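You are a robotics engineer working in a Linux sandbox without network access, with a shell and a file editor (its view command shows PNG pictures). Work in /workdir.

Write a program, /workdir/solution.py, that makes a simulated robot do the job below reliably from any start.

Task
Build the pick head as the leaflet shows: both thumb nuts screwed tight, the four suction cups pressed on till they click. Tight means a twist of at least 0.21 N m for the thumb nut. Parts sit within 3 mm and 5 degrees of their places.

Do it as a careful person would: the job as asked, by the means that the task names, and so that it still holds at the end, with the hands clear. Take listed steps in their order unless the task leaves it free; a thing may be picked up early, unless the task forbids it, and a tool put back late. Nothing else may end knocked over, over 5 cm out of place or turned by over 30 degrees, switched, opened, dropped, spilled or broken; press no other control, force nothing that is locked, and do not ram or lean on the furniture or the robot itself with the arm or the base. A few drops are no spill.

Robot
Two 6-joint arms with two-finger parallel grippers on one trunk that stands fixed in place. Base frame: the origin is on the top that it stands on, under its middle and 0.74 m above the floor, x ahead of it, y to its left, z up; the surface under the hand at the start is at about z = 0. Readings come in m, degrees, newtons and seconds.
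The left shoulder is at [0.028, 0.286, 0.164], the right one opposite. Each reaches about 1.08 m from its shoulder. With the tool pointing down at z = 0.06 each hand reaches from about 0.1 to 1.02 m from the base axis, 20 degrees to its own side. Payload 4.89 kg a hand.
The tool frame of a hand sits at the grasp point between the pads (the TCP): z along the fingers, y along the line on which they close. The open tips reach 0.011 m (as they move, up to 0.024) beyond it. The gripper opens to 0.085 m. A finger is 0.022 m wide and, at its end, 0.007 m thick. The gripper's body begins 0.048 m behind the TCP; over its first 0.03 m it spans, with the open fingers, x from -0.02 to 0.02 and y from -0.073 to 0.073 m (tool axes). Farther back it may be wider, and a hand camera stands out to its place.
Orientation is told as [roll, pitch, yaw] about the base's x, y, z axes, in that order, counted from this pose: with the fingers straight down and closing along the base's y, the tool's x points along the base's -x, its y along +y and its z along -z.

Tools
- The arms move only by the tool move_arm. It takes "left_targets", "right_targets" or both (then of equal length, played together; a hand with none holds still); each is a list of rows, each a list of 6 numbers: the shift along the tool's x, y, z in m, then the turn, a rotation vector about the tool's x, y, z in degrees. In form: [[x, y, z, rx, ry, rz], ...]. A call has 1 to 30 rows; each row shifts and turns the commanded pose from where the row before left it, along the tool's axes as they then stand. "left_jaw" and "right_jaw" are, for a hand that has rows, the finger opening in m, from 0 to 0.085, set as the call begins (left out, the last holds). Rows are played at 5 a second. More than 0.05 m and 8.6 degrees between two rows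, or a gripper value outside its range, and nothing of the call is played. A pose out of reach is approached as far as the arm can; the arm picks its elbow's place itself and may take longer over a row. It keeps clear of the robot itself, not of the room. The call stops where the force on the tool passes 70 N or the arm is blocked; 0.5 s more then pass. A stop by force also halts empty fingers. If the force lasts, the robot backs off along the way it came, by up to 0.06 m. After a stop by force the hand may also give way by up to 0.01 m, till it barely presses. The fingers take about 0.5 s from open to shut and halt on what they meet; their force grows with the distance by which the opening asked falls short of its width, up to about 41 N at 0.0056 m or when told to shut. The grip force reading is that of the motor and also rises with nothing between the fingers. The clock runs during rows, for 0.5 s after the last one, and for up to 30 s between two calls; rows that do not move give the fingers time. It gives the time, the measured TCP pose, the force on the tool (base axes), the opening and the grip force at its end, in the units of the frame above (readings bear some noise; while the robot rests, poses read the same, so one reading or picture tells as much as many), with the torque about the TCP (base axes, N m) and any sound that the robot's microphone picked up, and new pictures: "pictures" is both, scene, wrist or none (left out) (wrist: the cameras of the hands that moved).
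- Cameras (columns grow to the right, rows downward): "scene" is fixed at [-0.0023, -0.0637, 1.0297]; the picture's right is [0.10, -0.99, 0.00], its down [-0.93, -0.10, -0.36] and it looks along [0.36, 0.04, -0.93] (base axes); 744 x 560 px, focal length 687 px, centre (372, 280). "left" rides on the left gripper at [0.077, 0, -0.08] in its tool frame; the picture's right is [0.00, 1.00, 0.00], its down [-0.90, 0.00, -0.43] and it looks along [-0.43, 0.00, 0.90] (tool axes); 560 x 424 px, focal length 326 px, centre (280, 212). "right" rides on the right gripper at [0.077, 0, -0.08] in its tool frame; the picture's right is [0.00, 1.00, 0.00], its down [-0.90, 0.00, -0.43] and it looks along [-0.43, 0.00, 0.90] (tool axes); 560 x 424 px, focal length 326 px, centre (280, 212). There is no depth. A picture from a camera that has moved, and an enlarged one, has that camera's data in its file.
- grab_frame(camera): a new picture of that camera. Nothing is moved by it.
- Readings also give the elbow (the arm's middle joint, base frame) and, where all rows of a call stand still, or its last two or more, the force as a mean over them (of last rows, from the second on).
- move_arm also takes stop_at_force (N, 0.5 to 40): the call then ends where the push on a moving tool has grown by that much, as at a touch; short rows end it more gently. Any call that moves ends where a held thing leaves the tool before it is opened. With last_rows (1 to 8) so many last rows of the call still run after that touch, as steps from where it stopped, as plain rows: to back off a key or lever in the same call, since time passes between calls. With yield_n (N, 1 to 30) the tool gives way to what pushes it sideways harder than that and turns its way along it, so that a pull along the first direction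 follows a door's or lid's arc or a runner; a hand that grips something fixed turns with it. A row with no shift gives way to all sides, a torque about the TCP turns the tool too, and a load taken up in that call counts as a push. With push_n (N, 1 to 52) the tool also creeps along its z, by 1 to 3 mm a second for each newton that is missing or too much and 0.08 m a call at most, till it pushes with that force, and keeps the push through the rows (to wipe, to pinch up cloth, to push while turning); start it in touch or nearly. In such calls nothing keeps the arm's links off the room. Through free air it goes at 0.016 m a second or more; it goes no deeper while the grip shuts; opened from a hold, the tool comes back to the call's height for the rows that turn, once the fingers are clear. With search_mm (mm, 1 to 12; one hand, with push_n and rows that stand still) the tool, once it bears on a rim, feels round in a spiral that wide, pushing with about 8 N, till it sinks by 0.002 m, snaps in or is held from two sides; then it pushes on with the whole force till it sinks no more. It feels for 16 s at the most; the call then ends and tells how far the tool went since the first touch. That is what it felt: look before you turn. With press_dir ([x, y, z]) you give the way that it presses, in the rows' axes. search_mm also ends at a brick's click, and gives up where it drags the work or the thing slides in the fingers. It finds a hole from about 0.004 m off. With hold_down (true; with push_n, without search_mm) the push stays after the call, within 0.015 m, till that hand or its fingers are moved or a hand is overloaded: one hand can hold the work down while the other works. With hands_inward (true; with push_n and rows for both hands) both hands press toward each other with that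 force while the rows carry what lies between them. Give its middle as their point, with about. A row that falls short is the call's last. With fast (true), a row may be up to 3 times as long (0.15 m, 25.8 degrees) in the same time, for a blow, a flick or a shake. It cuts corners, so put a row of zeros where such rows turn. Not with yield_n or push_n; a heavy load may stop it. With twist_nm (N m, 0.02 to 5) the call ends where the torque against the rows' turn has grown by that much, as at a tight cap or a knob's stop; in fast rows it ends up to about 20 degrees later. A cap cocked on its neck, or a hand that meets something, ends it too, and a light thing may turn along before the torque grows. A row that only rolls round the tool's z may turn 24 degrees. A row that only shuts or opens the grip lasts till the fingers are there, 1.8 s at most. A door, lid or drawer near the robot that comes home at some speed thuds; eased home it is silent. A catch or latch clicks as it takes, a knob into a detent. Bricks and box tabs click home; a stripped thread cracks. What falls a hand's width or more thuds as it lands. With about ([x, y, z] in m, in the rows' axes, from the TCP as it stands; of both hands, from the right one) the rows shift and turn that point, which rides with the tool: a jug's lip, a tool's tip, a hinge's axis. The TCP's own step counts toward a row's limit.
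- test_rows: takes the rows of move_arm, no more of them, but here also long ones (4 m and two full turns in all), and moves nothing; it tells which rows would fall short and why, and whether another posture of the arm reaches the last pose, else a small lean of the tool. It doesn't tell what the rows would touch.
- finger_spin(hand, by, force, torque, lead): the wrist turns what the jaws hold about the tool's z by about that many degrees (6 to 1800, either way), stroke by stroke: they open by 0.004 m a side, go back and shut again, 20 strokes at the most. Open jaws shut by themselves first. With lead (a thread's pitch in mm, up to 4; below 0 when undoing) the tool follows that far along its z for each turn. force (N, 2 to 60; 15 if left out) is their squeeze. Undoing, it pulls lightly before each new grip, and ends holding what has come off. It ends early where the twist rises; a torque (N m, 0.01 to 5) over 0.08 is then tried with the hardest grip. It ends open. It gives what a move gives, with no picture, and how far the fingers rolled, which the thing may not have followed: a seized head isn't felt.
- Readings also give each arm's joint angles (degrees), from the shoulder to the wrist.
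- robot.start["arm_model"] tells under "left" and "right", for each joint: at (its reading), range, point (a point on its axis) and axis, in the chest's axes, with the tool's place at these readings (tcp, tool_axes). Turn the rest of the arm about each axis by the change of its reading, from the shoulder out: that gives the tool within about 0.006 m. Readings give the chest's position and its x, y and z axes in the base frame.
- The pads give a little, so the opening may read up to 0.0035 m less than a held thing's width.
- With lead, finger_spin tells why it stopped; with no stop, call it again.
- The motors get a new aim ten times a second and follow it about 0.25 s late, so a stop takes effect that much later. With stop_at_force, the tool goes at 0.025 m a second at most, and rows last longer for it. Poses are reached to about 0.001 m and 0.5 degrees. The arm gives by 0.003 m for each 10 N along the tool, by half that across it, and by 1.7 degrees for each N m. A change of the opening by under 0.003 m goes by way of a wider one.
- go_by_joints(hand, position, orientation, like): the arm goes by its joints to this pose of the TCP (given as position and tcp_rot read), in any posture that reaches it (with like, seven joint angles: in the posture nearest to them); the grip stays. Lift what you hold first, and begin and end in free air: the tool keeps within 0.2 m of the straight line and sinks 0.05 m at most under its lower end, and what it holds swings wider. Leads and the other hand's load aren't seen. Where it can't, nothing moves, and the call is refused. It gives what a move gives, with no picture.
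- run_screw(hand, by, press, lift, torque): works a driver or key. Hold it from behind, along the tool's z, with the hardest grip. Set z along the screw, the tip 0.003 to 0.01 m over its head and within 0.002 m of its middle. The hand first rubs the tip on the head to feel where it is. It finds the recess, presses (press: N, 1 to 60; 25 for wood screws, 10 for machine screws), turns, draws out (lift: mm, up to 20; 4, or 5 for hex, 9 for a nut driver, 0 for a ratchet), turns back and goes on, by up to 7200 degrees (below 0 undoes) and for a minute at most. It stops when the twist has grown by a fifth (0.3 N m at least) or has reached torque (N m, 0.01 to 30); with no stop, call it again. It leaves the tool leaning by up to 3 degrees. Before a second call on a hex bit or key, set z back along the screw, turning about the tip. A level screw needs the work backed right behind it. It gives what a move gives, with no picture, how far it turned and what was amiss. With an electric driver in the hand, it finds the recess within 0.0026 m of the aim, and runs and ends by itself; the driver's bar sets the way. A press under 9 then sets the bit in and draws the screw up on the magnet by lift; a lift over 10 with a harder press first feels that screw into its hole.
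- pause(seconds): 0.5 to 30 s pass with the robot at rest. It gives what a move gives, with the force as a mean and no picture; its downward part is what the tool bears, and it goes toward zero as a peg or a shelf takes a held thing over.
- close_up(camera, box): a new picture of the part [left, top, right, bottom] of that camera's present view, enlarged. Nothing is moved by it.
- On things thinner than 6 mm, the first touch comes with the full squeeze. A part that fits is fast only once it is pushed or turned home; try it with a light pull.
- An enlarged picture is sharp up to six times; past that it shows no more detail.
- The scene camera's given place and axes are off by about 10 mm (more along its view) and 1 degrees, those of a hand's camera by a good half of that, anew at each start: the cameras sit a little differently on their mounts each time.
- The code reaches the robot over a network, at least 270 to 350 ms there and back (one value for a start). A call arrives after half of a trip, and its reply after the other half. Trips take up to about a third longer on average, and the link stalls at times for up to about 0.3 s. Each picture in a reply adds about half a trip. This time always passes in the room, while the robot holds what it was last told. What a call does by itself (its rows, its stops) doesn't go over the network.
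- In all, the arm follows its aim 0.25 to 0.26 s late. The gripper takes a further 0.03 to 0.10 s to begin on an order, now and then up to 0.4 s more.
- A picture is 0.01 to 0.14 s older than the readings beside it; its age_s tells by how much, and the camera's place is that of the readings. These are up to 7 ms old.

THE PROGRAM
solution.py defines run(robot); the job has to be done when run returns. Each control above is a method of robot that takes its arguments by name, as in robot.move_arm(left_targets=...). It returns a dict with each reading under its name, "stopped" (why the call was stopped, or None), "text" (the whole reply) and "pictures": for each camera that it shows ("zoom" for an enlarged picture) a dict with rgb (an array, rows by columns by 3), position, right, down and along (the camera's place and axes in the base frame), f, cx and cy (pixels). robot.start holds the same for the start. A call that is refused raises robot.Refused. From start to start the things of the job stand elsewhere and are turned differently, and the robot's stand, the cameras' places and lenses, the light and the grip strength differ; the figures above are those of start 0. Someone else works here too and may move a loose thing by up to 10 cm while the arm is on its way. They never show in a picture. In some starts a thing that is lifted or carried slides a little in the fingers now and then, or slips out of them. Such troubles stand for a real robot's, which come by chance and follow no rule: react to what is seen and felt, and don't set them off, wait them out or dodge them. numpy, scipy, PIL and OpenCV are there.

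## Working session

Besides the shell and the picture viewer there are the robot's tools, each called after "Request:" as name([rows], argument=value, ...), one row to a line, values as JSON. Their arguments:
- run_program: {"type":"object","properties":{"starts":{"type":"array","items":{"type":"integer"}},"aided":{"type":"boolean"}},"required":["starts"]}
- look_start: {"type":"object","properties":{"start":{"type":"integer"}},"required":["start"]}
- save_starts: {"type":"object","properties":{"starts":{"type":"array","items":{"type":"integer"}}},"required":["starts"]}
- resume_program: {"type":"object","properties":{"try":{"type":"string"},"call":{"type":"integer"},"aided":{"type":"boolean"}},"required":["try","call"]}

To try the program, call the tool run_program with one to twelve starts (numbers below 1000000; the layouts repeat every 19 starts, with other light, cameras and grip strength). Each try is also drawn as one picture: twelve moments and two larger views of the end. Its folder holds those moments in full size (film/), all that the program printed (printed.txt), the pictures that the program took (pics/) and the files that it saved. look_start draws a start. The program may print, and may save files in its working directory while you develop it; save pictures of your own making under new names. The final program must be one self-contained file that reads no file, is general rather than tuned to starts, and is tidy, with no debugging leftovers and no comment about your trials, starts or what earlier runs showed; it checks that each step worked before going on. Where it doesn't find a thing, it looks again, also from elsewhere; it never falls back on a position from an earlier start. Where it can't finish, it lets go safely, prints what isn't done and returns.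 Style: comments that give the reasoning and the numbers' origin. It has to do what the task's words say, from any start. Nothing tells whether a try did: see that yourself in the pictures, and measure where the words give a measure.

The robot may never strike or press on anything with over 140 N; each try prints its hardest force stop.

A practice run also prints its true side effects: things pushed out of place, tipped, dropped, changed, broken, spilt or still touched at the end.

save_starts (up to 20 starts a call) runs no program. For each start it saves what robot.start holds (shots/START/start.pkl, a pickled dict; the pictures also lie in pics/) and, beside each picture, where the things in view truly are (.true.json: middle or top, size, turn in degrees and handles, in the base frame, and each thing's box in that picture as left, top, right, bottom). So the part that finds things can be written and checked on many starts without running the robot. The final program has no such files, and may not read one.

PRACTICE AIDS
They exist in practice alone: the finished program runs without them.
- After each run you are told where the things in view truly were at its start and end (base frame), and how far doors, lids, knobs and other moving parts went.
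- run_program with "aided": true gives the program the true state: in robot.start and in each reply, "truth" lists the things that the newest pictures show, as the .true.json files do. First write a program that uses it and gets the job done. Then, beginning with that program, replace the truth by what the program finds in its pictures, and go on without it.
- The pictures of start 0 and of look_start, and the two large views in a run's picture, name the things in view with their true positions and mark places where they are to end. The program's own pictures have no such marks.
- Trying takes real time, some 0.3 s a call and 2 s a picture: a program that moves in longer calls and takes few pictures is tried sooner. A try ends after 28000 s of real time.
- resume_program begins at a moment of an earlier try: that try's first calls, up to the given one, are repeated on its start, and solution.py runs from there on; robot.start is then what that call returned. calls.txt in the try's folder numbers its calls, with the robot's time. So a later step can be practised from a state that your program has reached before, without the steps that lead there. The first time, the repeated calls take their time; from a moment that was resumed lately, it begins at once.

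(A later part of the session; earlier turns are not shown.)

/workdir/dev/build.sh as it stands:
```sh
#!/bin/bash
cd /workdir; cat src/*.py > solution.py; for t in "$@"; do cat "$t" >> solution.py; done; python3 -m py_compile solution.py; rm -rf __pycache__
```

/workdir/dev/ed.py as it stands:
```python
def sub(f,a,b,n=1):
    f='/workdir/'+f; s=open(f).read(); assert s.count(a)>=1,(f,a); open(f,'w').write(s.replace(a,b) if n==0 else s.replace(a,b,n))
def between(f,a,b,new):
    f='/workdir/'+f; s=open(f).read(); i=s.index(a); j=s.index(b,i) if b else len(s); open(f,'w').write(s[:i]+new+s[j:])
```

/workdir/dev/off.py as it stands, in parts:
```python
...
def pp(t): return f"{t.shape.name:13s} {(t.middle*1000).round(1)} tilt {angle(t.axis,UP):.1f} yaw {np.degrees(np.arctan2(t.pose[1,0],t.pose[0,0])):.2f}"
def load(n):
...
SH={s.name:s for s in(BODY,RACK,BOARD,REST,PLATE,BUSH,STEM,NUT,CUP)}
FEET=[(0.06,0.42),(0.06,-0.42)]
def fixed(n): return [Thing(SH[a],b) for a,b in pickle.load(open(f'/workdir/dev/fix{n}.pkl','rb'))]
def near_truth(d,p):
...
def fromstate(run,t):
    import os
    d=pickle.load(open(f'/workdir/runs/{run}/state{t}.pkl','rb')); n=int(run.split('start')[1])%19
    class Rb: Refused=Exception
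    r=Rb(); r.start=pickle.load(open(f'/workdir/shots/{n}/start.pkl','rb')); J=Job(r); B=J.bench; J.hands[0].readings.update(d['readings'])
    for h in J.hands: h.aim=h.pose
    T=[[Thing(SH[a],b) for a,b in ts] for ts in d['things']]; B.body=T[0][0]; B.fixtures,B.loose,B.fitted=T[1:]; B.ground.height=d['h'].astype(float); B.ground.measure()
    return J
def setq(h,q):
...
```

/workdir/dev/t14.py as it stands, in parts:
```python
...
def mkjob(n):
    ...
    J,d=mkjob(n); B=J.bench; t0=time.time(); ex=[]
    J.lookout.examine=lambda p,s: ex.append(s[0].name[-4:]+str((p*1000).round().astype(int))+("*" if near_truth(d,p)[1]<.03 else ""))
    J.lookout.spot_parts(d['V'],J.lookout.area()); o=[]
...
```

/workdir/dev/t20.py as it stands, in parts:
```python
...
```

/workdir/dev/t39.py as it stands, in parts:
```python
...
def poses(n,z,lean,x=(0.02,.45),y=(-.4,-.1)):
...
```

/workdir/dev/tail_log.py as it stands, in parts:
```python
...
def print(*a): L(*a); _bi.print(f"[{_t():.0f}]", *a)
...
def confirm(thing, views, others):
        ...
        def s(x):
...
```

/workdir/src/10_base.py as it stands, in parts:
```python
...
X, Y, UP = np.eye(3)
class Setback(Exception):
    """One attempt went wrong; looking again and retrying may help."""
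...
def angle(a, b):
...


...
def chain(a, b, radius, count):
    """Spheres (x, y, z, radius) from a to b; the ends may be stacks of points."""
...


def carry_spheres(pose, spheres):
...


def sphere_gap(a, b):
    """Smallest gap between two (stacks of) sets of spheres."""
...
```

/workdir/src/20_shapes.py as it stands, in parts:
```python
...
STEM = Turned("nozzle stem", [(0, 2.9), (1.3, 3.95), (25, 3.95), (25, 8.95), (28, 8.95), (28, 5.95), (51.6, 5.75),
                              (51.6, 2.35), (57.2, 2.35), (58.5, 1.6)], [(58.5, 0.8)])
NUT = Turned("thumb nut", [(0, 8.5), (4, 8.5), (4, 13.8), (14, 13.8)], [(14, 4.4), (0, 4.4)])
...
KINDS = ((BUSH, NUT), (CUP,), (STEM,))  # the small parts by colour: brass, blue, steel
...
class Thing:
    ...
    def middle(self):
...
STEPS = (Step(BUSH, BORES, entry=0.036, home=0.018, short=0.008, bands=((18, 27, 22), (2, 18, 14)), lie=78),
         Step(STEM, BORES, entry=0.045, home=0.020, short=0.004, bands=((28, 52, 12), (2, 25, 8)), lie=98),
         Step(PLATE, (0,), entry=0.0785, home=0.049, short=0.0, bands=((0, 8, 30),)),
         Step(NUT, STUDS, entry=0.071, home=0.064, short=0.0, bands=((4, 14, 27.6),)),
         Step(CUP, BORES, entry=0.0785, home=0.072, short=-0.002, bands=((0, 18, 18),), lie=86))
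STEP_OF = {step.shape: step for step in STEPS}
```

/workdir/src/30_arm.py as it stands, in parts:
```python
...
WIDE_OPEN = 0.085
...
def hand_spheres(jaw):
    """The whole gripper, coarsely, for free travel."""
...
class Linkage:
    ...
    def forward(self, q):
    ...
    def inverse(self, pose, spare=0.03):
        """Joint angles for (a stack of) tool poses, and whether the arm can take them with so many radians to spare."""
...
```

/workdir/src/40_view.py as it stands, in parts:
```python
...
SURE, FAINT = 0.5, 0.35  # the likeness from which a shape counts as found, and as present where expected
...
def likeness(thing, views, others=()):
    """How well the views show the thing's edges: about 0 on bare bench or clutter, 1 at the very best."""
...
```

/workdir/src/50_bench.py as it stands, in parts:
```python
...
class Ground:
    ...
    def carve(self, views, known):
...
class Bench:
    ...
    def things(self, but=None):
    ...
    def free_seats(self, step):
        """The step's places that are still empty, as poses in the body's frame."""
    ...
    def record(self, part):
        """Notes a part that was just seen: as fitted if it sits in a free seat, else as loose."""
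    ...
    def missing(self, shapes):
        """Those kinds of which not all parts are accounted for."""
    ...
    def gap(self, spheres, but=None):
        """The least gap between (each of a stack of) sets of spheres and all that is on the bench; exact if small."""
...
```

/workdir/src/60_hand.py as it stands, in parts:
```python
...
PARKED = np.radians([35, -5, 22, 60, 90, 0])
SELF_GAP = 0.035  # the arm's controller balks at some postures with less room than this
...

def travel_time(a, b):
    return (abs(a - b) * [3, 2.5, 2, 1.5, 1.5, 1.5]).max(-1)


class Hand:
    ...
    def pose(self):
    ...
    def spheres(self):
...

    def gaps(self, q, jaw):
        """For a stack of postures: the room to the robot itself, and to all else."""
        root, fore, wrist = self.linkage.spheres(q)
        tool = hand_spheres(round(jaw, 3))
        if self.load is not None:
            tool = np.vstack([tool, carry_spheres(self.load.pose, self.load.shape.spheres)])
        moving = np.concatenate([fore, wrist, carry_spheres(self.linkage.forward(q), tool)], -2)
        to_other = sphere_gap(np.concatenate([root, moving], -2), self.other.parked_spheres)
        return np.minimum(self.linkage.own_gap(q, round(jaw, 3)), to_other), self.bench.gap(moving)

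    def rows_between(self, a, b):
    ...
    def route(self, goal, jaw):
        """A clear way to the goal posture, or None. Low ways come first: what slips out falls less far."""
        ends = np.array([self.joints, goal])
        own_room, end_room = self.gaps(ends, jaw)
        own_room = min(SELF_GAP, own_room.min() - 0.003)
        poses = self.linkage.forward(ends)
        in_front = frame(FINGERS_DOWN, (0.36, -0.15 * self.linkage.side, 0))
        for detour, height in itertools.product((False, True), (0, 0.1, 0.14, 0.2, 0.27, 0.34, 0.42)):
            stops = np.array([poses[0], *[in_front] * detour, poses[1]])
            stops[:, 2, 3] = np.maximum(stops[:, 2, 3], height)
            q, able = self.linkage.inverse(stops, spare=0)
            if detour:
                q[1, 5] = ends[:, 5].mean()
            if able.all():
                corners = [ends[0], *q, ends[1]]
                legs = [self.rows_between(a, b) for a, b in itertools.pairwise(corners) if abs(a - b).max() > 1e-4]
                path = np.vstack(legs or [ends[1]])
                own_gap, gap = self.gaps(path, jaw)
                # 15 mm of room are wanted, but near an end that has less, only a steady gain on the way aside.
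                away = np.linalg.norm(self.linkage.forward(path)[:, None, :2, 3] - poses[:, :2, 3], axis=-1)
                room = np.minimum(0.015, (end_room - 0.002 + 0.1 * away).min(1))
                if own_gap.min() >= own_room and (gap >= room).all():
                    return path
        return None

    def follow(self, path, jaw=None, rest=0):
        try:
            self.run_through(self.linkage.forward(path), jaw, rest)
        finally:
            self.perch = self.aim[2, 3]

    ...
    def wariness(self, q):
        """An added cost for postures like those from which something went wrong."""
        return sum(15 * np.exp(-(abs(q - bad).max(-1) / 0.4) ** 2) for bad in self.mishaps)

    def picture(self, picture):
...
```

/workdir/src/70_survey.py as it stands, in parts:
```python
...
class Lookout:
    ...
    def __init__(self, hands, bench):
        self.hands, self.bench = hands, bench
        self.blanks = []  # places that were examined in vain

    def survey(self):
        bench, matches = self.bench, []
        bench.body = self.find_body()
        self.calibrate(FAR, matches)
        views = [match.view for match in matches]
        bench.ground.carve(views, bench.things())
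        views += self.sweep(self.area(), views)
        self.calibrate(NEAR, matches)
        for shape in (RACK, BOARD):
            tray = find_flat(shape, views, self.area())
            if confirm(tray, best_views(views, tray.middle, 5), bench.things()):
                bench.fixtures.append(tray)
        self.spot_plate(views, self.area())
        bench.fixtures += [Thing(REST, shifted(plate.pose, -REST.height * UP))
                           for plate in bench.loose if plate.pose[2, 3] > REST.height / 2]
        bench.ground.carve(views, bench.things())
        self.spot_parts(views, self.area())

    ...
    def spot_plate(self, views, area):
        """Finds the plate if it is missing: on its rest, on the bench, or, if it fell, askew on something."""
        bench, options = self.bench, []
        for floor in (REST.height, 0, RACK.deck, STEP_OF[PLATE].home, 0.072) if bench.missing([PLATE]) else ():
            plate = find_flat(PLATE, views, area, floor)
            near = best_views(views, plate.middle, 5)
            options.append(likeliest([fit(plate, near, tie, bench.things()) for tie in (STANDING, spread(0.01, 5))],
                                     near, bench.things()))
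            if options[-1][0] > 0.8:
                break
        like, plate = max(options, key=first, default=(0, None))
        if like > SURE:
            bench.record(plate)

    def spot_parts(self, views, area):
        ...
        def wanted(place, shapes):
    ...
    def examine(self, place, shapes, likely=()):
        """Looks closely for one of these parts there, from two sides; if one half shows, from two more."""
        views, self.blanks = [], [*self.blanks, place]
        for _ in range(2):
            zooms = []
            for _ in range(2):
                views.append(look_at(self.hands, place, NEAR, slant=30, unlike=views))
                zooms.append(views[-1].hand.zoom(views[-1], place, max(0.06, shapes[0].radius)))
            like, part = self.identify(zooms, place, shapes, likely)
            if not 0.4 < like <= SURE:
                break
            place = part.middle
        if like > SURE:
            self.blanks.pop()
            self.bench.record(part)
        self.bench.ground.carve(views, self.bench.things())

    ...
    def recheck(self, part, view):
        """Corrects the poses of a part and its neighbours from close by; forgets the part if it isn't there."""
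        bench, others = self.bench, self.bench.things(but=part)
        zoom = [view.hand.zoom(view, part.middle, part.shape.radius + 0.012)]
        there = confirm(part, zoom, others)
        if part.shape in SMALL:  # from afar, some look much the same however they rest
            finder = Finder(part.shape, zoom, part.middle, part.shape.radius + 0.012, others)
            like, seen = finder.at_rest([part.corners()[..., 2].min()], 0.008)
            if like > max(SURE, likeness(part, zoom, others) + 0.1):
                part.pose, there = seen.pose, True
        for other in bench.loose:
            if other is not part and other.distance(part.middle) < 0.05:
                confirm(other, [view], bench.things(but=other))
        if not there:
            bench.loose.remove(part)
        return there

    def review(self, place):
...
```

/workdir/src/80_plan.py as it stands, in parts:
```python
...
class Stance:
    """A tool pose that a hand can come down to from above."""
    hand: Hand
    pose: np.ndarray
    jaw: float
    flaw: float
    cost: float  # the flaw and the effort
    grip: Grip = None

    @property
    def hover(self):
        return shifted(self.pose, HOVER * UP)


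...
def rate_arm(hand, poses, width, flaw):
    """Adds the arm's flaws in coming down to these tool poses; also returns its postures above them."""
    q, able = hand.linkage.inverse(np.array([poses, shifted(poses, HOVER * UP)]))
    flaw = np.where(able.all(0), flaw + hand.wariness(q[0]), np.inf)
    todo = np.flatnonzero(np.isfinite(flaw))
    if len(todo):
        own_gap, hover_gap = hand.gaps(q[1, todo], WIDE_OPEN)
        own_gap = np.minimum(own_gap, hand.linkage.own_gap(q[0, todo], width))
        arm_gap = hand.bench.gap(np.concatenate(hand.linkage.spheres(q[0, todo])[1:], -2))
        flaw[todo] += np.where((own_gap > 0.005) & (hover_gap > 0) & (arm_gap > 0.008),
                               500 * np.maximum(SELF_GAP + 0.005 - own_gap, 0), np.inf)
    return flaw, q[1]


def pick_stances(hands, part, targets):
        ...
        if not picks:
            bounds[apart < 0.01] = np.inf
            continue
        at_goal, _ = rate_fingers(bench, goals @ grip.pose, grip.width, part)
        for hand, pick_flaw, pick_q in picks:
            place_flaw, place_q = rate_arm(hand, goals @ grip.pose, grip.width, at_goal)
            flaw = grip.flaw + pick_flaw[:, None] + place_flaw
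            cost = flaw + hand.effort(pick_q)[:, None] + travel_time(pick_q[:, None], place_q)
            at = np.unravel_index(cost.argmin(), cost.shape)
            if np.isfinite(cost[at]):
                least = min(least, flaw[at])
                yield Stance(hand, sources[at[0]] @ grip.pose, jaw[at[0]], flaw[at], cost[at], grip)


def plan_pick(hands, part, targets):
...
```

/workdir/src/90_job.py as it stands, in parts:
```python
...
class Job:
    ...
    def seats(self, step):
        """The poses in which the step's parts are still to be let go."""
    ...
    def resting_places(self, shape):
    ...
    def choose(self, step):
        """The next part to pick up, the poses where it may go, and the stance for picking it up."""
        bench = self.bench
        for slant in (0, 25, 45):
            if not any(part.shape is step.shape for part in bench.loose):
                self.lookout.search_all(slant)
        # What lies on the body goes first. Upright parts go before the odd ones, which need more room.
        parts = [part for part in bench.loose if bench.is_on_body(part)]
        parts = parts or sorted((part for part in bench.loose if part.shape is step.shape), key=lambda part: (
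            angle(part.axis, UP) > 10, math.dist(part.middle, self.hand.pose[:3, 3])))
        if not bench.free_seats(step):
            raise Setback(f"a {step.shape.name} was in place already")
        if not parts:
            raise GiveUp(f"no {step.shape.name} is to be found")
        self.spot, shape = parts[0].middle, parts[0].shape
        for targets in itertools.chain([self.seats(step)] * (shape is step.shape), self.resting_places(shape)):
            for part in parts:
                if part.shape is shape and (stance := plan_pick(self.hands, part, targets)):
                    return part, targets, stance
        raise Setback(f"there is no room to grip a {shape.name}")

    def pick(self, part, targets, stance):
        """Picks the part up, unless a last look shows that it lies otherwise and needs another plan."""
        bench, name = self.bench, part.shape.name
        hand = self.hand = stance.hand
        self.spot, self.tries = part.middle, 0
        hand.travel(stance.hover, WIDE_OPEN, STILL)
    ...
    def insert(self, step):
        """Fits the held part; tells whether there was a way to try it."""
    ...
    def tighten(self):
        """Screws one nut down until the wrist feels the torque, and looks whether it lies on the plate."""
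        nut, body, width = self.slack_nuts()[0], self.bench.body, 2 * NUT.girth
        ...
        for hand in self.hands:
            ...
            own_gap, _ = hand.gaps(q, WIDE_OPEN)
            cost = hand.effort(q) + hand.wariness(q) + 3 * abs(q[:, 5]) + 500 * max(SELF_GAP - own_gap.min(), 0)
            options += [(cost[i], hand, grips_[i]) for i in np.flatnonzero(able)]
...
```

```bash
cd /workdir; cat > /tmp/e1.py <<'EOF'
import sys; sys.path.insert(0,'/workdir/dev')
from ed import *
H='/workdir/src/60_hand.py'; V='/workdir/src/70_survey.py'; P='/workdir/src/80_plan.py'; J='/workdir/src/90_job.py'
sub(H,'''    def gaps(self, q, jaw):
        """For a stack of postures: the room to the robot itself, and to all else."""
        root, fore, wrist = self.linkage.spheres(q)
        tool = hand_spheres(round(jaw, 3))
        if self.load is not None:
            tool = np.vstack([tool, carry_spheres(self.load.pose, self.load.shape.spheres)])
        moving = np.concatenate([fore, wrist, carry_spheres(self.linkage.forward(q), tool)], -2)
        to_other = sphere_gap(np.concatenate([root, moving], -2), self.other.parked_spheres)
        return np.minimum(self.linkage.own_gap(q, round(jaw, 3)), to_other), self.bench.gap(moving)
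''','''    def gaps(self, q, jaw, gripper=True):
        """For a stack of postures: the room to the robot itself, and to all else (with or without the gripper)."""
        root, fore, wrist = self.linkage.spheres(q)
        tool = hand_spheres(round(jaw, 3))
        if self.load is not None:
            tool = np.vstack([tool, carry_spheres(self.load.pose, self.load.shape.spheres)])
        tool = carry_spheres(self.linkage.forward(q), tool)
        to_other = sphere_gap(np.concatenate([root, fore, wrist, tool], -2), self.other.parked_spheres)
        to_bench = self.bench.gap(np.concatenate([fore, wrist, *[tool] * gripper], -2))
        return np.minimum(self.linkage.own_gap(q, round(jaw, 3)), to_other), to_bench
''')
sub(H,'''        poses = self.linkage.forward(ends)
        in_front''','''        poses, narrow = self.linkage.forward(ends), None
        in_front''')
between(H,'''                # 15 mm of room are wanted''','''    def follow(''','''                # Near an end that has little room, only a steady gain on the way aside is asked for.
                away = np.linalg.norm(self.linkage.forward(path)[:, None, :2, 3] - poses[:, :2, 3], axis=-1)
                room = np.where(gap < (end_room - 0.002 + 0.1 * away).min(1), gap, np.inf).min()
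                if own_gap.min() >= own_room and room >= 0.015:
                    return path
                if own_gap.min() >= own_room and room >= 0.005 and narrow is None:
                    narrow = path
        return narrow

''')
sub(H,'''        """An added cost for postures like those from which something went wrong."""
        return sum(15 * np.exp(-(abs(q - bad).max(-1) / 0.4) ** 2) for bad in self.mishaps)
''','''        """An added cost for postures like those from which something went wrong. The roll matters least."""
        return sum(np.exp(-(abs(q - bad)[..., :5].max(-1) / 0.4) ** 2) * (15 + 5 * np.cos(2 * (q - bad)[..., 5]))
                   for bad in self.mishaps)
''')
sub(H,'''def travel_time(a, b):''','''def crowding(own_gap):
    """The cost of a posture with so little room to the robot itself: 15 at 30 mm, 60 at 20 mm."""
    return 60 * (np.maximum(SELF_GAP + 0.005 - own_gap, 0) / 0.02) ** 2


def travel_time(a, b):''')
between(P,'''        own_gap, hover_gap = hand.gaps(q[1, todo], WIDE_OPEN)''','''    return flaw, q[1]''','''        own_gap, hover_gap = hand.gaps(q[1, todo], WIDE_OPEN)
        low_gap, arm_gap = hand.gaps(q[0, todo], width, gripper=False)
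        own_gap = np.minimum(own_gap, low_gap)
        flaw[todo] += np.where((own_gap > 0.005) & (hover_gap > 0) & (arm_gap > 0.008), crowding(own_gap), np.inf)
''')
sub(P,'''    grip: Grip = None
''','''    grip: Grip = None
    risk: float = 0.0  # the arm's share of the flaw in picking up
''')
sub(P,'''            at = np.unravel_index(cost.argmin(), cost.shape)
            if np.isfinite(cost[at]):
                least = min(least, flaw[at])
                yield Stance(hand, sources[at[0]] @ grip.pose, jaw[at[0]], flaw[at], cost[at], grip)
''','''            i, j = np.unravel_index(cost.argmin(), cost.shape)
            if np.isfinite(cost[i, j]):
                least = min(least, flaw[i, j])
                yield Stance(hand, sources[i] @ grip.pose, jaw[i], flaw[i, j], cost[i, j], grip,
                             pick_flaw[i] - at_source[i])
''')
sub(J,'''        self.spot, shape = parts[0].middle, parts[0].shape
        for targets in itertools.chain([self.seats(step)] * (shape is step.shape), self.resting_places(shape)):
            for part in parts:
                if part.shape is shape and (stance := plan_pick(self.hands, part, targets)):
                    return part, targets, stance
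        raise Setback(f"there is no room to grip a {shape.name}")
''','''        self.spot, shape = parts[0].middle, parts[0].shape
        ways, options = itertools.chain([self.seats(step)] * (shape is step.shape), self.resting_places(shape)), []
        for rank, targets in enumerate(ways):
            for part in parts:
                if part.shape is shape and (stance := plan_pick(self.hands, part, targets)):
                    options.append((stance.flaw + 15 * rank, (part, targets, stance)))
                    if stance.risk < 10:  # else a detour may be better than a cramped posture
                        return min(options, key=first)[1]
        if not options:
            raise Setback(f"there is no room to grip a {shape.name}")
        return min(options, key=first)[1]
''')
sub(J,"3 * abs(q[:, 5]) + 500 * max(SELF_GAP - own_gap.min(), 0)","3 * abs(q[:, 5]) + crowding(own_gap.min())")
# doubts
sub(V,"        self.blanks = []  # places that were examined in vain\n","        self.doubted = []  # places that needed a closer look\n\n    def doubts_at(self, place):\n        return sum(math.dist(place, other) < 0.02 for other in self.doubted)\n")
between(V,'''                if like > SURE:
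                    bench.record(part)
                else:''','''        bench.ground.carve(views, bench.things())

    def examine''','''                # Upright brass shows well; on its edge, a nut half resembles an upright one.
                if like > (0.7 if part.shape in KINDS[0] else SURE) and not self.doubts_at(part.middle):
                    bench.record(part)
                else:
                    doubts.append((vote + like - 0.3 * self.doubts_at(place), place, shapes, [part] * int(like > SURE)))
        doubts.sort(key=first, reverse=True)
        for shapes in KINDS:
            for _, place, _, likely in [doubt for doubt in doubts if doubt[2] is shapes][:5]:
                if wanted(place, shapes):
                    with contextlib.suppress(OutOfReach):
                        self.examine(place, bench.missing(shapes), likely)
''')
sub(V,"        views, self.blanks = [], [*self.blanks, place]\n","        views, self.doubted = [], [*self.doubted, place]\n")
sub(V,"            self.blanks.pop()\n","            self.doubted[-1] = part.middle\n")
sub(V,'''        there = confirm(part, zoom, others)
''','''        there = confirm(part, zoom, others) and (likeness(part, zoom, others) > SURE or self.doubts_at(part.middle))
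''')
sub(V,'''        if not there:
            bench.loose.remove(part)
''','''        if not there:
            bench.loose.remove(part)
            self.doubted.append(part.middle)
''')
EOF
python3 /tmp/e1.py; cat > dev/t40.py <<'EOF'
from off import *
J=fromstate('017_start35',673); B=J.bench
for h in J.hands: setq(h,PARKED)
print([pp(p) for p in B.loose if p.shape is NUT])
def show(r): part,targets,s=r; print(pp(part),len(targets),(targets[0][:3,3]*1000).round(),f"{angle(targets[0][:3,2],UP):.0f}",s.hand.name,(s.pose[:3,3]*1000).round(),f"lean{angle(-s.pose[:3,2],UP):.0f} f{s.flaw:.0f} risk{s.risk:.0f} w{s.grip.width*1000:.0f} gf{s.grip.flaw:.0f} jaw{s.jaw*1000:.0f}",np.degrees(s.hand.linkage.inverse(s.pose)[0]).round(), s.hand.gaps(s.hand.linkage.inverse(s.pose)[0][None],s.grip.width)[0])
for k in range(3):
    t=time.time(); r=J.choose(STEP_OF[NUT]); show(r); print(round(time.time()-t,1)); r[2].hand.mishaps.append(r[2].hand.linkage.inverse(r[2].pose)[0])
J=fromstate('017_start35',333); B=J.bench
for h in J.hands: setq(h,PARKED)
B.loose=[p for p in B.loose if p.shape is not STEM or p.middle[0]<.17]
for k in range(3):
    t=time.time(); r=J.choose(STEP_OF[STEM]); show(r); print(round(time.time()-t,1)); r[2].hand.mishaps.append(r[2].hand.linkage.inverse(r[2].pose)[0])
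EOF
cd dev; OMP_NUM_THREADS=1 timeout 500 python3 t40.py
```

```text
['thumb nut     [ 186.2 -288.1   13.3] tilt 90.0 yaw -18.97']Traceback (most recent call last):
  File "/tmp/e1.py", line 4, in <module>
    sub(H,'''    def gaps(self, q, jaw):
    ~~~^^^^^^^^^^^^^^^^^^^^^^^^^^^^^^^^^
            """For a stack of postures: the room to the robot itself, and to all else."""
            ^^^^^^^^^^^^^^^^^^^^^^^^^^^^^^^^^^^^^^^^^^^^^^^^^^^^^^^^^^^^^^^^^^^^^^^^^^^^^
    ...<16 lines>...
            return np.minimum(self.linkage.own_gap(q, round(jaw, 3)), to_other), to_bench
            ^^^^^^^^^^^^^^^^^^^^^^^^^^^^^^^^^^^^^^^^^^^^^^^^^^^^^^^^^^^^^^^^^^^^^^^^^^^^^
    ''')
    ^^^^
  File "/workdir/dev/ed.py", line 2, in sub
    f='/workdir/'+f; s=open(f).read(); assert s.count(a)>=1,(f,a); open(f,'w').write(s.replace(a,b) if n==0 else s.replace(a,b,n))
                       ~~~~^^^
FileNotFoundError: [Errno 2] No such file or directory: '/workdir//workdir/src/60_hand.py'
Traceback (most recent call last):
  File "/workdir/dev/t40.py", line 7, in <module>
    t=time.time(); r=J.choose(STEP_OF[NUT]); show(r); print(round(time.time()-t,1)); r[2].hand.mishaps.append(r[2].hand.linkage.inverse(r[2].pose)[0])
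                     ~~~~~~~~^^^^^^^^^^^^^^
  File "solution_src", line 1807, in choose
S.Setback: there is no room to grip a thumb nut
```

```bash
cd /workdir; cat dev/ed.py; sed -i "s#'/workdir/src/#'src/#g" /tmp/e1.py; python3 /tmp/e1.py; cd dev; OMP_NUM_THREADS=1 timeout 500 python3 t40.py
```

```text
def sub(f,a,b,n=1):
    f='/workdir/'+f; s=open(f).read(); assert s.count(a)>=1,(f,a); open(f,'w').write(s.replace(a,b) if n==0 else s.replace(a,b,n))
def between(f,a,b,new):
    f='/workdir/'+f; s=open(f).read(); i=s.index(a); j=s.index(b,i) if b else len(s); open(f,'w').write(s[:i]+new+s[j:])
['thumb nut     [ 186.2 -288.1   13.3] tilt 90.0 yaw -18.97']Traceback (most recent call last):
  File "/workdir/dev/t40.py", line 7, in <module>
    t=time.time(); r=J.choose(STEP_OF[NUT]); show(r); print(round(time.time()-t,1)); r[2].hand.mishaps.append(r[2].hand.linkage.inverse(r[2].pose)[0])
                     ~~~~~~~~^^^^^^^^^^^^^^
  File "solution_src", line 1825, in choose
S.Setback: there is no room to grip a thumb nut
```

```bash
cd /workdir; sed -i "s/B.ground.height=d\['h'\].astype(float); B.ground.measure()/L_=np.r_[0,Ground.LEVELS]; B.ground.height=L_[abs(d['h'][...,None]-L_).argmin(-1)]; B.ground.measure()/" dev/off.py; cd dev; OMP_NUM_THREADS=1 timeout 500 python3 t40.py
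```

```text
['thumb nut     [ 186.2 -288.1   13.3] tilt 90.0 yaw -18.97']
thumb nut     [ 186.2 -288.1   13.3] tilt 90.0 yaw -18.97 20 [ 353. -200.   15.] 90 left [ 181. -286.   36.] lean15 f19 risk0 w28 gf14 jaw40 [  74.   39.   89.  137.  102. -127.] [0.0426]
3.9
thumb nut     [ 186.2 -288.1   13.3] tilt 90.0 yaw -18.97 20 [ 353. -200.   15.] 90 left [ 183. -287.   35.] lean10 f31 risk10 w14 gf17 jaw26 [ 72.  39.  87. 132.  98. -38.] [0.0386]
9.4
thumb nut     [ 186.2 -288.1   13.3] tilt 90.0 yaw -18.97 20 [ 353. -200.   15.] 90 right [ 188. -279.   35.] lean45 f33 risk0 w14 gf26 jaw26 [ 36.   3. 141. 105. 113. 165.] [0.0777]
10.1
nozzle stem   [162.4 363.9  29.2] tilt 0.0 yaw -6.45 3 [230. -49.  24.] 0 right [171. 353.  55.] lean30 f29 risk9 w12 gf11 jaw24 [ 64.  42.  86. 141.  63. -62.] [0.0323]
5.8
nozzle stem   [162.4 363.9  29.2] tilt 0.0 yaw -6.45 10 [394. 155.  15.] 98 right [182. 356.  52.] lean60 f30 risk2 w12 gf13 jaw24 [ 56.  52.  71. 102.  32.  65.] [0.0368]
9.0
nozzle stem   [162.4 363.9  29.2] tilt 0.0 yaw -6.45 10 [394. 155.  15.] 98 left [179. 352.  52.] lean60 f29 risk2 w12 gf13 jaw24 [ 11.   7. 140.  90. 112. -13.] [0.0367]
8.6
```

```bash
cd /workdir/dev; (OMP_NUM_THREADS=1 timeout 550 python3 t14.py 0 1 2 3 4 7 10 11 16 17 18 2>&1 | cut -c1-300) > /tmp/a.txt & OMP_NUM_THREADS=1 timeout 550 python3 t20.py 0 1 2 3 4 7 10 11 16 17 18 2>&1 | cut -c1-300; wait; cat /tmp/a.txt
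```

```text
0 | [-0.617  0.881] | 6s
1 | [-0.517  0.793] | 7s | stem[195. 376.] left f16 lean30
2 | [-0.617  0.881] | 10s | stem[86. 51.] left f28 lean15
3 | [-0.517  0.881] | 10s |  cup[124.   8.] right f24 lean15
4 | [-0.517  0.881] | 8s | bush[212. 367.] left f13 lean30 |  nut[  65. -278.] right f27 lean60
7 | [-0.565  0.881] | 5s |  cup[ 231. -413.] right f13 lean15
10 | [-0.517  0.769] | 7s
11 | [-0.517  0.881] | 9s | bush[236. 396.] left f14 lean15
16 | [-0.513  0.709] | 16s | stem[162. 365.] right f32 lean30 |  nut[  28. -224.] left f26 lean30 |  cup[106. -25.] right f67 lean15
17 | [-0.517  0.881] | 13s |  nut[ 169. -352.] right f22 lean30 |  cup[109.  -6.] right f20 lean30
18 | [-0.565  0.881] | 7s |  cup[ 172. -429.] left f39 lean45
0 14 7.5s [] []
1 14 7.6s [] []
2 14 8.9s [] []
Traceback (most recent call last):
  File "/workdir/dev/t14.py", line 16, in <module>
    J.lookout.spot_parts(d['V'],J.lookout.area()); o=[]
    ~~~~~~~~~~~~~~~~~~~~^^^^^^^^^^^^^^^^^^^^^^^^^
  File "solution_src", line 1436, in spot_parts
TypeError: <lambda>() takes 2 positional arguments but 3 were given
```

```bash
cd /workdir/dev; sed -i 's/lambda p,s: ex.append/lambda p,s,l=(): ex.append/' t14.py; cat > t41.py <<'EOF'
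from t14 import *
for n in map(int,sys.argv[1:]):
    J,d=mkjob(n); B=J.bench; t0=time.time()
    B.loose=[Thing(SH[a],b) for a,b in pickle.load(open(f'/workdir/dev/loose{n}.pkl','rb'))]
    B.ground.carve(d['V'],B.things()); out=[]
    for st in STEPS:
        while any(p.shape is st.shape for p in B.loose):
            p,tg,s=J.choose(st); q=s.hand.linkage.inverse(np.array([s.pose,s.hover]))[0]
            if s.flaw>14: out.append(f"{p.shape.name[-4:]}{(p.middle*1000).round()[:2]} {s.hand.name} f{s.flaw:.0f} r{s.risk:.0f} lean{angle(-s.pose[:3,2],UP):.0f} w{s.grip.width*1000:.0f} gf{s.grip.flaw:.0f} gap{s.hand.gaps(q,s.jaw)[0].min()*1000:.0f} ->z{tg[0][2,3]*1000:.0f} t{angle(tg[0][:3,2],UP):.0f}")
            B.loose.remove(p); B.fitted.append(Thing(p.shape,B.free_seats(st)[0]))
    print(n,f'{time.time()-t0:.0f}s',*out,sep=' | ')
EOF
(OMP_NUM_THREADS=1 timeout 550 python3 t14.py 3 4 7 10 11 16 17 18 2>&1 | cut -c1-300) > /tmp/a.txt & OMP_NUM_THREADS=1 timeout 550 python3 t41.py 2 3 4 16 17 18 2>&1 | cut -c1-400; wait; cat /tmp/a.txt
```

```text
2 | 13s | stem[86. 51.] left f28 r14 lean15 w12 gf10 gap24 ->z24 t0
3 | 27s |  cup[124.   8.] right f24 r13 lean15 w18 gf7 gap31 ->z70 t0
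4 | 14s |  nut[  65. -278.] right f27 r0 lean60 w28 gf9 gap41 ->z64 t0
16 | 48s | stem[162. 365.] right f33 r13 lean30 w12 gf11 gap30 ->z24 t0 |  nut[  28. -224.] left f26 r5 lean30 w28 gf12 gap34 ->z64 t0 |  cup[106. -25.] right f26 r0 lean45 w18 gf13 gap36 ->z10 t86
17 | 16s |  nut[ 169. -352.] right f22 r3 lean30 w28 gf10 gap42 ->z64 t0 |  cup[109.  -6.] right f20 r0 lean30 w18 gf11 gap42 ->z70 t0
18 | 20s |  cup[ 172. -429.] left f39 r12 lean45 w18 gf13 gap31 ->z70 t0
3 13 14.1s [] ['stem[285 150  52]*', 'stem[264 228  40]', 'stem[267 312  40]', 'stem[267 270  40]', 'stem[261 183  40]']
4 12 12.2s [] ['stem[318 207  40]*', 'stem[369 300   8]*', 'stem[219 264  40]', 'stem[219 180  40]', 'stem[222 306  40]']
7 12 15.3s [] [' cup[ 237 -314    8]*', 'stem[381 244  52]*', 'stem[270 136  40]', 'stem[ 513 -155    8]', 'stem[270 178  40]', 'stem[270 220  40]']
10 13 13.5s [] ['stem[360 120   8]*', 'stem[258 177  40]', 'stem[252 222  40]', 'stem[249 264  40]', 'stem[246 306  40]']
11 12 10.6s [] ['stem[390 201  28]*', 'stem[285 213  40]*', 'stem[288 171  40]', 'stem[288 255  40]', 'stem[288 297  40]']
16 13 8.7s [] [' nut[ 186 -285    8]*']
17 14 9.5s [] []
18 12 12.3s [] ['stem[150 292  40]*', 'stem[342 367   8]*', 'stem[279 -62  40]', 'stem[279 262  40]', 'stem[279 -26  40]']
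```

```bash
cd /workdir; sed -i 's/low_gap, arm_gap = hand.gaps(q\[0, todo\], width, gripper=False)/low_gap, arm_gap = hand.gaps(q[0, todo], jaw_for(width, 0.004), gripper=False)/' src/80_plan.py; cd dev;  OMP_NUM_THREADS=1 timeout 550 python3 t41.py 2 3 2>&1 | cut -c1-400; cd ..; dev/build.sh dev/tail_log.py; python3 -c "import ast;ast.parse(open('solution.py').read())"
```

```text
2 | 13s | stem[86. 51.] left f30 r16 lean15 w12 gf9 gap25 ->z24 t0
3 | 26s |  cup[124.   8.] right f24 r13 lean15 w18 gf7 gap31 ->z70 t0
```

Request:
run_program(starts=[54,42,21,30])

```text
start 54: the program ran to its end; ended at 466 s after 173 calls; force stops 0; side effects: head bush1 is still touched; picture: runs/018_start54/film.png
truly, at the start (base frame, m): guide bush middle [0.389, 0.206, 0.014], turned 25.0 degrees; nozzle stem middle [0.15, 0.078, 0.029], turned 179.0 degrees; guide bush middle [0.401, 0.081, 0.014], turned -118.0 degrees; guide bush middle [0.327, 0.23, 0.014], turned 25.0 degrees; nozzle stem middle [0.302, 0.401, 0.029], turned -178.0 degrees; nozzle stem middle [0.227, 0.384, 0.029], turned 74.0 degrees; keeper plate middle [0.344, -0.033, 0.018], turned -86.0 degrees; suction cup middle [0.095, -0.096, 0.009], turned 101.0 degrees; suction cup middle [0.202, -0.157, 0.009], turned 158.0 degrees; suction cup middle [0.138, -0.202, 0.009], turned 115.0 degrees; suction cup middle [0.106, -0.026, 0.009], turned -123.0 degrees; thumb nut middle [0.028, -0.224, 0.007], turned -78.0 degrees; thumb nut middle [0.188, -0.284, 0.013], turned 127.0 degrees; leaflet middle [0.562, 0.041, 0.133], turned -95.0 degrees; red plug-in card middle [0.34, 0.478, 0.028], turned 0.0 degrees; plate rest middle [0.344, -0.033, 0.007], turned -86.0 degrees
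truly, at the end (base frame, m): guide bush middle [0.23, 0.023, 0.032], turned -22.0 degrees; nozzle stem middle [0.15, 0.078, 0.029], turned 179.0 degrees; guide bush middle [0.399, 0.14, 0.06], turned -160.0 degrees; guide bush middle [0.23, 0.059, 0.032], turned -5.0 degrees; guide bush middle [0.183, 0.177, 0.014], turned -97.0 degrees; keeper plate middle [0.344, -0.033, 0.018], turned -86.0 degrees; suction cup middle [0.095, -0.096, 0.009], turned 101.0 degrees; suction cup middle [0.202, -0.157, 0.009], turned 158.0 degrees; suction cup middle [0.138, -0.202, 0.009], turned 115.0 degrees; suction cup middle [0.106, -0.026, 0.009], turned -123.0 degrees; thumb nut middle [0.028, -0.224, 0.007], turned -78.0 degrees; thumb nut middle [0.188, -0.284, 0.013], turned 127.0 degrees; nozzle rack middle [0.245, 0.25, 0.016], turned -90.0 degrees; leaflet middle [0.562, 0.041, 0.133], turned -95.0 degrees; plate rest middle [0.344, -0.033, 0.007], turned -86.0 degrees; pick head body middle [0.23, 0.005, 0.035], turned -90.0 degrees
[246] setback: the right arm stopped: stopped in row 1 (right hand): the held thing left the tool; the commanded pose is now the measured one
[306] setback: the right arm stopped: stopped in row 1 (right hand): the held thing left the tool; the commanded pose is now the measured one
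[394] setback: the left arm fell short
[396] setback: there is no clear way for the left arm
[402] setback: there is no clear way for the left arm
[409] setback: there is no clear way for the left arm
[414] setback: there is no clear way for the left arm
[422] setback: there is no clear way for the left arm
[430] setback: there is no clear way for the left arm
[437] setback: there is no clear way for the left arm
[445] setback: there is no clear way for the left arm
[451] setback: there is no clear way for the left arm
[451] stopped: too many setbacks
[466] stopped: the left arm fell short
[466] not done: 2 x guide bush to fit, 4 x nozzle stem to fit, 1 x keeper plate to fit, 2 x thumb nut to fit, 4 x suction cup to fit
[466] fitted 2 real 546 cpu 113 calls 173

start 42: the program ran to its end; ended at 931 s after 418 calls; force stops 0; side effects: none; picture: runs/018_start42/film.png
truly, at the start (base frame, m): nozzle stem middle [0.321, 0.206, 0.029], turned -152.0 degrees; guide bush middle [0.148, 0.012, 0.014], turned 131.0 degrees; nozzle stem middle [0.364, 0.297, 0.008], turned 121.0 degrees; guide bush middle [0.351, 0.247, 0.014], turned 104.0 degrees; nozzle stem middle [0.343, 0.402, 0.029], turned -180.0 degrees; nozzle stem middle [0.139, 0.101, 0.029], turned -26.0 degrees; keeper plate middle [0.369, 0.042, 0.018], turned -79.0 degrees; suction cup middle [0.11, -0.163, 0.009], turned -123.0 degrees; suction cup middle [0.145, -0.118, 0.009], turned 62.0 degrees; suction cup middle [0.314, -0.108, 0.009], turned 128.0 degrees; suction cup middle [0.371, -0.15, 0.009], turned -63.0 degrees; thumb nut middle [0.065, -0.278, 0.007], turned 41.0 degrees; thumb nut middle [0.117, -0.233, 0.007], turned -95.0 degrees; leaflet middle [0.554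, 0.027, 0.133], turned -89.0 degrees; leaflet middle [0.524, 0.775, 0.133], turned -90.0 degrees; plate rest middle [0.369, 0.042, 0.007], turned -79.0 degrees
truly, at the end (base frame, m): guide bush middle [0.23, 0.023, 0.032], turned -134.0 degrees; nozzle stem middle [0.229, 0.023, 0.049], turned 165.0 degrees; guide bush middle [0.23, -0.013, 0.032], turned 152.0 degrees; nozzle stem middle [0.4, 0.18, 0.008], turned -124.0 degrees; guide bush middle [0.23, 0.059, 0.032], turned 48.0 degrees; nozzle stem middle [0.231, -0.013, 0.049], turned 15.0 degrees; guide bush middle [0.23, -0.05, 0.032], turned 35.0 degrees; nozzle stem middle [0.23, 0.059, 0.049], turned -1.0 degrees; keeper plate middle [0.369, 0.042, 0.018], turned -79.0 degrees; suction cup middle [0.11, -0.163, 0.009], turned -123.0 degrees; suction cup middle [0.145, -0.118, 0.009], turned 62.0 degrees; suction cup middle [0.314, -0.108, 0.009], turned 128.0 degrees; suction cup middle [0.371, -0.15, 0.009], turned -63.0 degrees; thumb nut middle [0.065, -0.278, 0.007], turned 41.0 degrees; thumb nut middle [0.117, -0.233, 0.007], turned -95.0 degrees
[249] setback: the fingers didn't get the guide bush
[536] setback: the right arm stopped: stopped in row 1 (right hand): the held thing left the tool; the commanded pose is now the measured one
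[923] stopped: too many setbacks
[931] not done: 1 x nozzle stem to fit, 1 x keeper plate to fit, 2 x thumb nut to fit, 4 x suction cup to fit
[931] fitted 7 real 1048 cpu 169 calls 418

start 21: the program ran to its end; ended at 1189 s after 412 calls; force stops 0; side effects: none; picture: runs/018_start21/film.png
truly, at the start (base frame, m): guide bush middle [0.379, 0.241, 0.014], turned 104.0 degrees; nozzle stem middle [0.086, 0.051, 0.029], turned 146.0 degrees; guide bush middle [0.206, 0.204, 0.014], turned 49.0 degrees; nozzle stem middle [0.141, 0.143, 0.029], turned -75.0 degrees; guide bush middle [0.216, 0.156, 0.014], turned -143.0 degrees; nozzle stem middle [0.193, 0.043, 0.029], turned 38.0 degrees; guide bush middle [0.388, 0.068, 0.014], turned -56.0 degrees; nozzle stem middle [0.452, 0.101, 0.029], turned -95.0 degrees; keeper plate middle [0.378, -0.082, 0.018], turned -100.0 degrees; suction cup middle [0.464, 0.031, 0.009], turned -176.0 degrees; suction cup middle [0.158, -0.172, 0.009], turned 177.0 degrees; suction cup middle [0.171, -0.26, 0.009], turned 12.0 degrees; suction cup middle [0.446, -0.237, 0.009], turned 19.0 degrees; thumb nut middle [0.512, -0.346, 0.007], turned -78.0 degrees; thumb nut middle [0.137, -0.303, 0.007], turned 1.0 degrees; leaflet middle [0.611, -0.025, 0.133], turned -92.0 degrees
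truly, at the end (base frame, m): nozzle stem middle [0.277, -0.149, 0.049], turned 121.0 degrees; nozzle stem middle [0.277, -0.113, 0.049], turned -49.0 degrees; nozzle stem middle [0.277, -0.042, 0.049], turned -3.0 degrees; nozzle stem middle [0.277, -0.078, 0.049], turned -61.0 degrees; keeper plate middle [0.278, -0.096, 0.053], turned -90.0 degrees; suction cup middle [0.277, -0.042, 0.081], turned -167.0 degrees; suction cup middle [0.277, -0.149, 0.081], turned -165.0 degrees; suction cup middle [0.277, -0.113, 0.081], turned 2.0 degrees; suction cup middle [0.277, -0.078, 0.081], turned 26.0 degrees; thumb nut middle [0.277, 0.004, 0.064], turned -138.0 degrees; thumb nut middle [0.278, -0.196, 0.064], turned 13.0 degrees
[143] setback: a nozzle stem isn't where it was
[1189] the pick head is built
[1189] fitted 15 real 1445 cpu 162 calls 412

start 30: the program ran to its end; ended at 1113 s after 406 calls; force stops 0; side effects: none; picture: runs/018_start30/film.png
truly, at the start (base frame, m): guide bush middle [0.199, 0.294, 0.014], turned -111.0 degrees; nozzle stem middle [0.406, 0.151, 0.029], turned -43.0 degrees; guide bush middle [0.446, 0.071, 0.014], turned -44.0 degrees; nozzle stem middle [0.11, 0.181, 0.029], turned -24.0 degrees; guide bush middle [0.224, 0.158, 0.014], turned 57.0 degrees; nozzle stem middle [0.284, 0.216, 0.036], turned 162.0 degrees; guide bush middle [0.236, 0.395, 0.014], turned -29.0 degrees; nozzle stem middle [0.393, 0.201, 0.029], turned 145.0 degrees; keeper plate middle [0.38, -0.032, 0.018], turned -89.0 degrees; suction cup middle [0.337, -0.337, 0.019], turned -10.0 degrees; suction cup middle [0.47, -0.224, 0.009], turned -174.0 degrees; suction cup middle [0.556, -0.252, 0.009], turned -4.0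 degrees; suction cup middle [0.192, -0.302, 0.009], turned 137.0 degrees; thumb nut middle [0.153, 0.051, 0.007], turned -92.0 degrees; thumb nut middle [0.135, -0.084, 0.007], turned -138.0 degrees; leaflet middle [0.593, 0.015, 0.133], turned -92.0 degrees
truly, at the end (base frame, m): nozzle stem middle [0.277, 0.06, 0.049], turned -97.0 degrees; nozzle stem middle [0.278, -0.012, 0.049], turned -74.0 degrees; nozzle stem middle [0.278, -0.048, 0.049], turned 61.0 degrees; nozzle stem middle [0.277, 0.024, 0.049], turned 167.0 degrees; keeper plate middle [0.278, 0.006, 0.053], turned -90.0 degrees; suction cup middle [0.277, 0.024, 0.081], turned 159.0 degrees; suction cup middle [0.278, -0.012, 0.081], turned -174.0 degrees; suction cup middle [0.277, 0.06, 0.081], turned -2.0 degrees; suction cup middle [0.278, -0.048, 0.081], turned -173.0 degrees; thumb nut middle [0.277, 0.106, 0.064], turned -53.0 degrees; thumb nut middle [0.28, -0.094, 0.064], turned -159.0 degrees
[1113] the pick head is built
[1113] fitted 15 real 1431 cpu 127 calls 406
```

```bash
cd /workdir; sed -n '1,400p' runs/018_start54/log.txt | grep -v "  spot " | cut -c1-330 | head -90
```

```text
[   9.4 c4] survey
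[ 155.5 c54]   #1 survey rack [244.8 249.9  16. ] t0.0 d[-0.2 -0.1] 0.1 L0.99 
[ 155.5 c54]   #2 survey board [ 244.6 -287.7    8. ] t0.0 d[-0.4 -0.2] -0.6 L0.91 
[ 155.5 c54] spot_parts
[ 155.5 c54] examine [ 186. -285.    8.]
[ 195.3 c63]   #3 search nut [ 188.6 -284.    12.7] t52.2 L0.82
[ 195.3 c63] examine [165. 363.  28.]
[ 216.9 c70]   #4 search stem [162.6 363.9  29.3] t0.0 L0.83
[ 216.9 c70] pick bush [125.1 216.   13.5] t0.0 right [125. 216.  37.] lean0 jaw34 f0 w22 gf0
[ 235.7 c75]   #5 _rck/recheck bush [125.1 216.   13.5] t0.0 d[ 0. -0.] -0.0 L0.93 
[ 238.3 c77]     move_arm r {'stop_at_force': 6} at [124.5 217.1  38.7] [0.1, 0.2, 21.3] op34.2 F[0.0, 0.1, 0.7] T-0.01
[ 242.5 c78]     move_arm r {'right_jaw': 0.0} at [124.4 217.1  38.8] [0.1, 0.2, 21.3] op21.2 F[0.5, 0.5, 2.6] T-0.02
[ 244.9 c79] insert
[ 244.9 c80]     move_arm r {} at [123.3 216.5 103.6] [0.0, 0.1, 21.2] op0.0 F[0.2, 0.1, 1.4] T0.01 stopped in row 1 (right hand): the held thing left the tool; the commanded pose is now the measured one
[ 246.0 c80] setback: the right arm stopped: stopped in row 1 (right hand): the held thing left the tool; the commanded pose is now the measured one
[ 246.0 c80] recover
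[ 248.2 c82] review [124. 217.  78.]
[ 258.2 c88] spot_parts
[ 258.2 c88] examine [182. 176.   8.]
[ 265.6 c94]   #6 search bush [183.1 177.3  13.4] t180.0 L0.85
[ 265.6 c94] pick bush [326.7 230.2  13.4] t0.0 right [327. 230.  37.] lean0 jaw34 f0 w22 gf0
[ 270.5 c97]   #7 _rck/recheck bush [327.1 230.2  13.4] t0.0 d[0.4 0. ] -0.0 L0.94 
[ 273.6 c99]     move_arm r {'stop_at_force': 6} at [327.7 230.1  37.5] [0.1, 0.1, 142.3] op33.4 F[0.0, 0.0, -0.1] T0.02
[ 277.8 c100]     move_arm r {'right_jaw': 0.0} at [327.7 230.2  36.3] [0.1, 0.1, 142.3] op21.7 F[0.1, -1.3, 0.3] T-0.01
[ 280.2 c101] insert
[ 282.6 c104]   #8 load bush [230.6  58.8 102.9] t0.2 d[ 0. -0.  0.] 0.0 L0.90
[ 282.6 c104]   #9 approach/track_body body [230.1   5.1  35.5] t0.0 d[0.1 0.1] -0.0 L0.97 
[ 285.6 c106]     move_arm r {'stop_at_force': 6} at [229.7  58.7  63. ] [-0.1, -0.1, 105.0] op21.7 F[0.0, -0.3, -0.6] T0.01
[ 291.2 c110]   #10 sight_on_body/track_body body [230.3   5.1  35.5] t0.0 d[ 0.1 -0. ] 0.0 L0.92 
[ 291.2 c111]   #11 seat bush [230.   59.2  31.6] t0.4 L0.96 
[ 291.2 c111] pick bush [400.5  81.2  13.4] t0.0 right [401.  81.  37.] lean0 jaw34 f0 w22 gf0
[ 294.9 c114]   #12 _rck/recheck bush [401.   81.1  13.4] t0.0 d[ 0.5 -0.1] -0.0 L0.96 
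[ 297.8 c116]     move_arm r {'stop_at_force': 6} at [400.9  81.   36.6] [0.1, 0.2, 75.1] op34.5 F[0.0, 0.1, -0.3] T0.02
[ 302.0 c117]     move_arm r {'right_jaw': 0.0} at [400.9  81.   36.7] [0.1, 0.2, 75.1] op21.4 F[-0.8, 0.5, -0.5] T0.03
[ 304.4 c118] insert
[ 304.4 c119]     move_arm r {} at [401.4  79.5 102.6] [0.1, 0.2, 75.1] op0.0 F[-0.5, 0.7, -0.6] T-0.02 stopped in row 1 (right hand): the held thing left the tool; the commanded pose is now the measured one
[ 305.5 c119] setback: the right arm stopped: stopped in row 1 (right hand): the held thing left the tool; the commanded pose is now the measured one
[ 305.5 c119] recover
[ 307.7 c121] review [401.  80.  79.]
[ 317.7 c127] spot_parts
[ 317.7 c127] examine [369.  57.   8.]
[ 324.8 c133]   #13 search bush [370.4  57.7  13.5] t180.0 L0.84
[ 324.8 c133] pick bush [388.8 205.9  13.4] t0.0 right [389. 206.  37.] lean0 jaw34 f0 w22 gf0
[ 329.2 c136]   #14 _rck/recheck bush [389.1 205.8  13.4] t0.0 d[ 0.3 -0.2] -0.0 L0.92 
[ 332.2 c138]     move_arm r {'stop_at_force': 6} at [389.5 205.4  37.7] [0.1, 0.0, -11.0] op33.7 F[-0.5, -0.4, 0.8] T-0.04
[ 336.4 c139]     move_arm r {'right_jaw': 0.0} at [389.4 205.4  37.8] [0.1, 0.0, -11.0] op20.9 F[0.1, -0.4, 0.0] T0.01
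[ 338.8 c140] insert
[ 341.5 c143]   #15 load bush [232.8  24.7 104. ] t0.3 d[0. 0. 0.] 0.0 L0.73
[ 341.5 c143]   #16 approach/track_body body [229.8   4.8  35.5] t0.0 d[-0.4 -0.4] 0.1 L0.96 
[ 344.2 c145]     move_arm r {'stop_at_force': 6} at [229.8  22.1  63.2] [0.4, 0.0, -60.0] op20.9 F[3.2, 0.7, 1.0] T0.0
[ 349.8 c149]   #17 sight_on_body/track_body body [229.9   4.9  35.5] t0.0 d[0.1 0.2] -0.0 L0.94 
[ 349.8 c150]   #18 seat bush [229.6  22.6  31.2] t0.3 L0.94 
[ 349.8 c150] pick bush [370.4  57.7  13.5] t180.0 left [381.  77.  33.] lean45 jaw21 f102 w14 gf31
[ 367.2 c154]   #19 _rck/recheck bush [370.3  57.4  13.5] t180.0 d[-0.1 -0.2] -0.0 L0.91 
[ 367.2 c154]   #20 _rck/recheck plate [344.  -33.1  18. ] t0.0 d[ 0.2 -0.4] 0.2 L0.94 
[ 370.3 c156]     move_arm l {'stop_at_force': 6} at [379.5  77.2  33.1] [-0.1, -45.2, -118.0] op17.6 F[-0.2, 0.8, -0.5] T-0.04
[ 374.5 c157]     move_arm l {'left_jaw': 0.0} at [379.5  77.4  33.1] [-0.2, -45.2, -117.9] op13.6 F[0.1, 0.2, 0.5] T0.01
[ 376.9 c158] insert
[ 376.9 c158] set_down
[ 390.6 c162]   #21 load bush [401.1 141.6  77.3] t78.2 d[ 0.  0. -0.] 0.0 L0.52
[ 390.6 c163]     move_arm l {'stop_at_force': 6} at [392.6 163.   75.3] [25.2, 54.3, 137.6] op13.6 F[0.4, -0.4, -0.2] T-0.02 left hand out of reach, approached as far as the arm can: row 6 (row 6: the arm would meet the robot's body; short by 0.004 m and 0.0 degrees)
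[ 393.9 c163] setback: the left arm fell short
[ 393.9 c163] recover
[ 393.9 c164]     move_arm l {'stop_at_force': 6} at [393.1 163.1  93.8] [25.2, 54.3, 137.5] op13.6 F[-0.5, -0.8, -0.5] T-0.01
[ 395.6 c164] insert
[ 395.6 c164] set_down
[ 395.6 c164] setback: there is no clear way for the left arm
[ 395.6 c164] recover
[ 395.6 c165]     move_arm l {'stop_at_force': 6} at [393.  163.1  93.7] [25.2, 54.4, 137.5] op13.6 F[0.1, -0.5, -0.5] T0.0
[ 401.9 c165] insert
[ 401.9 c165] set_down
[ 401.9 c165] setback: there is no clear way for the left arm
[ 401.9 c165] recover
[ 401.9 c166]     move_arm l {'stop_at_force': 6} at [393.  163.1  93.7] [25.2, 54.3, 137.5] op13.6 F[0.1, 0.2, -0.2] T0.0
[ 408.6 c166] set_down
[ 408.6 c166] setback: there is no clear way for the left arm
[ 408.6 c166] recover
[ 408.6 c167]     move_arm l {'stop_at_force': 6} at [393.  163.1  93.7] [25.2, 54.3, 137.5] op13.6 F[0.8, -0.2, -0.3] T0.01
[ 414.4 c167] set_down
[ 414.4 c167] setback: there is no clear way for the left arm
[ 414.4 c167] recover
[ 414.4 c168]     move_arm l {'stop_at_force': 6} at [393.  163.1  93.7] [25.2, 54.4, 137.5] op13.6 F[0.7, -0.6, -0.9] T0.02
[ 422.1 c168] set_down
[ 422.1 c168] setback: there is no clear way for the left arm
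[ 422.1 c168] recover
[ 422.1 c169]     move_arm l {'stop_at_force': 6} at [393.  163.1  93.7] [25.2, 54.4, 137.5] op13.6 F[0.6, 0.1, -0.3] T0.0
[ 430.0 c169] set_down
[ 430.0 c169] setback: there is no clear way for the left arm
[ 430.0 c169] recover
[ 430.0 c170]     move_arm l {'stop_at_force': 6} at [393.  163.1  93.7] [25.2, 54.3, 137.5] op13.6 F[0.1, 0.4, -0.2] T0.01
```

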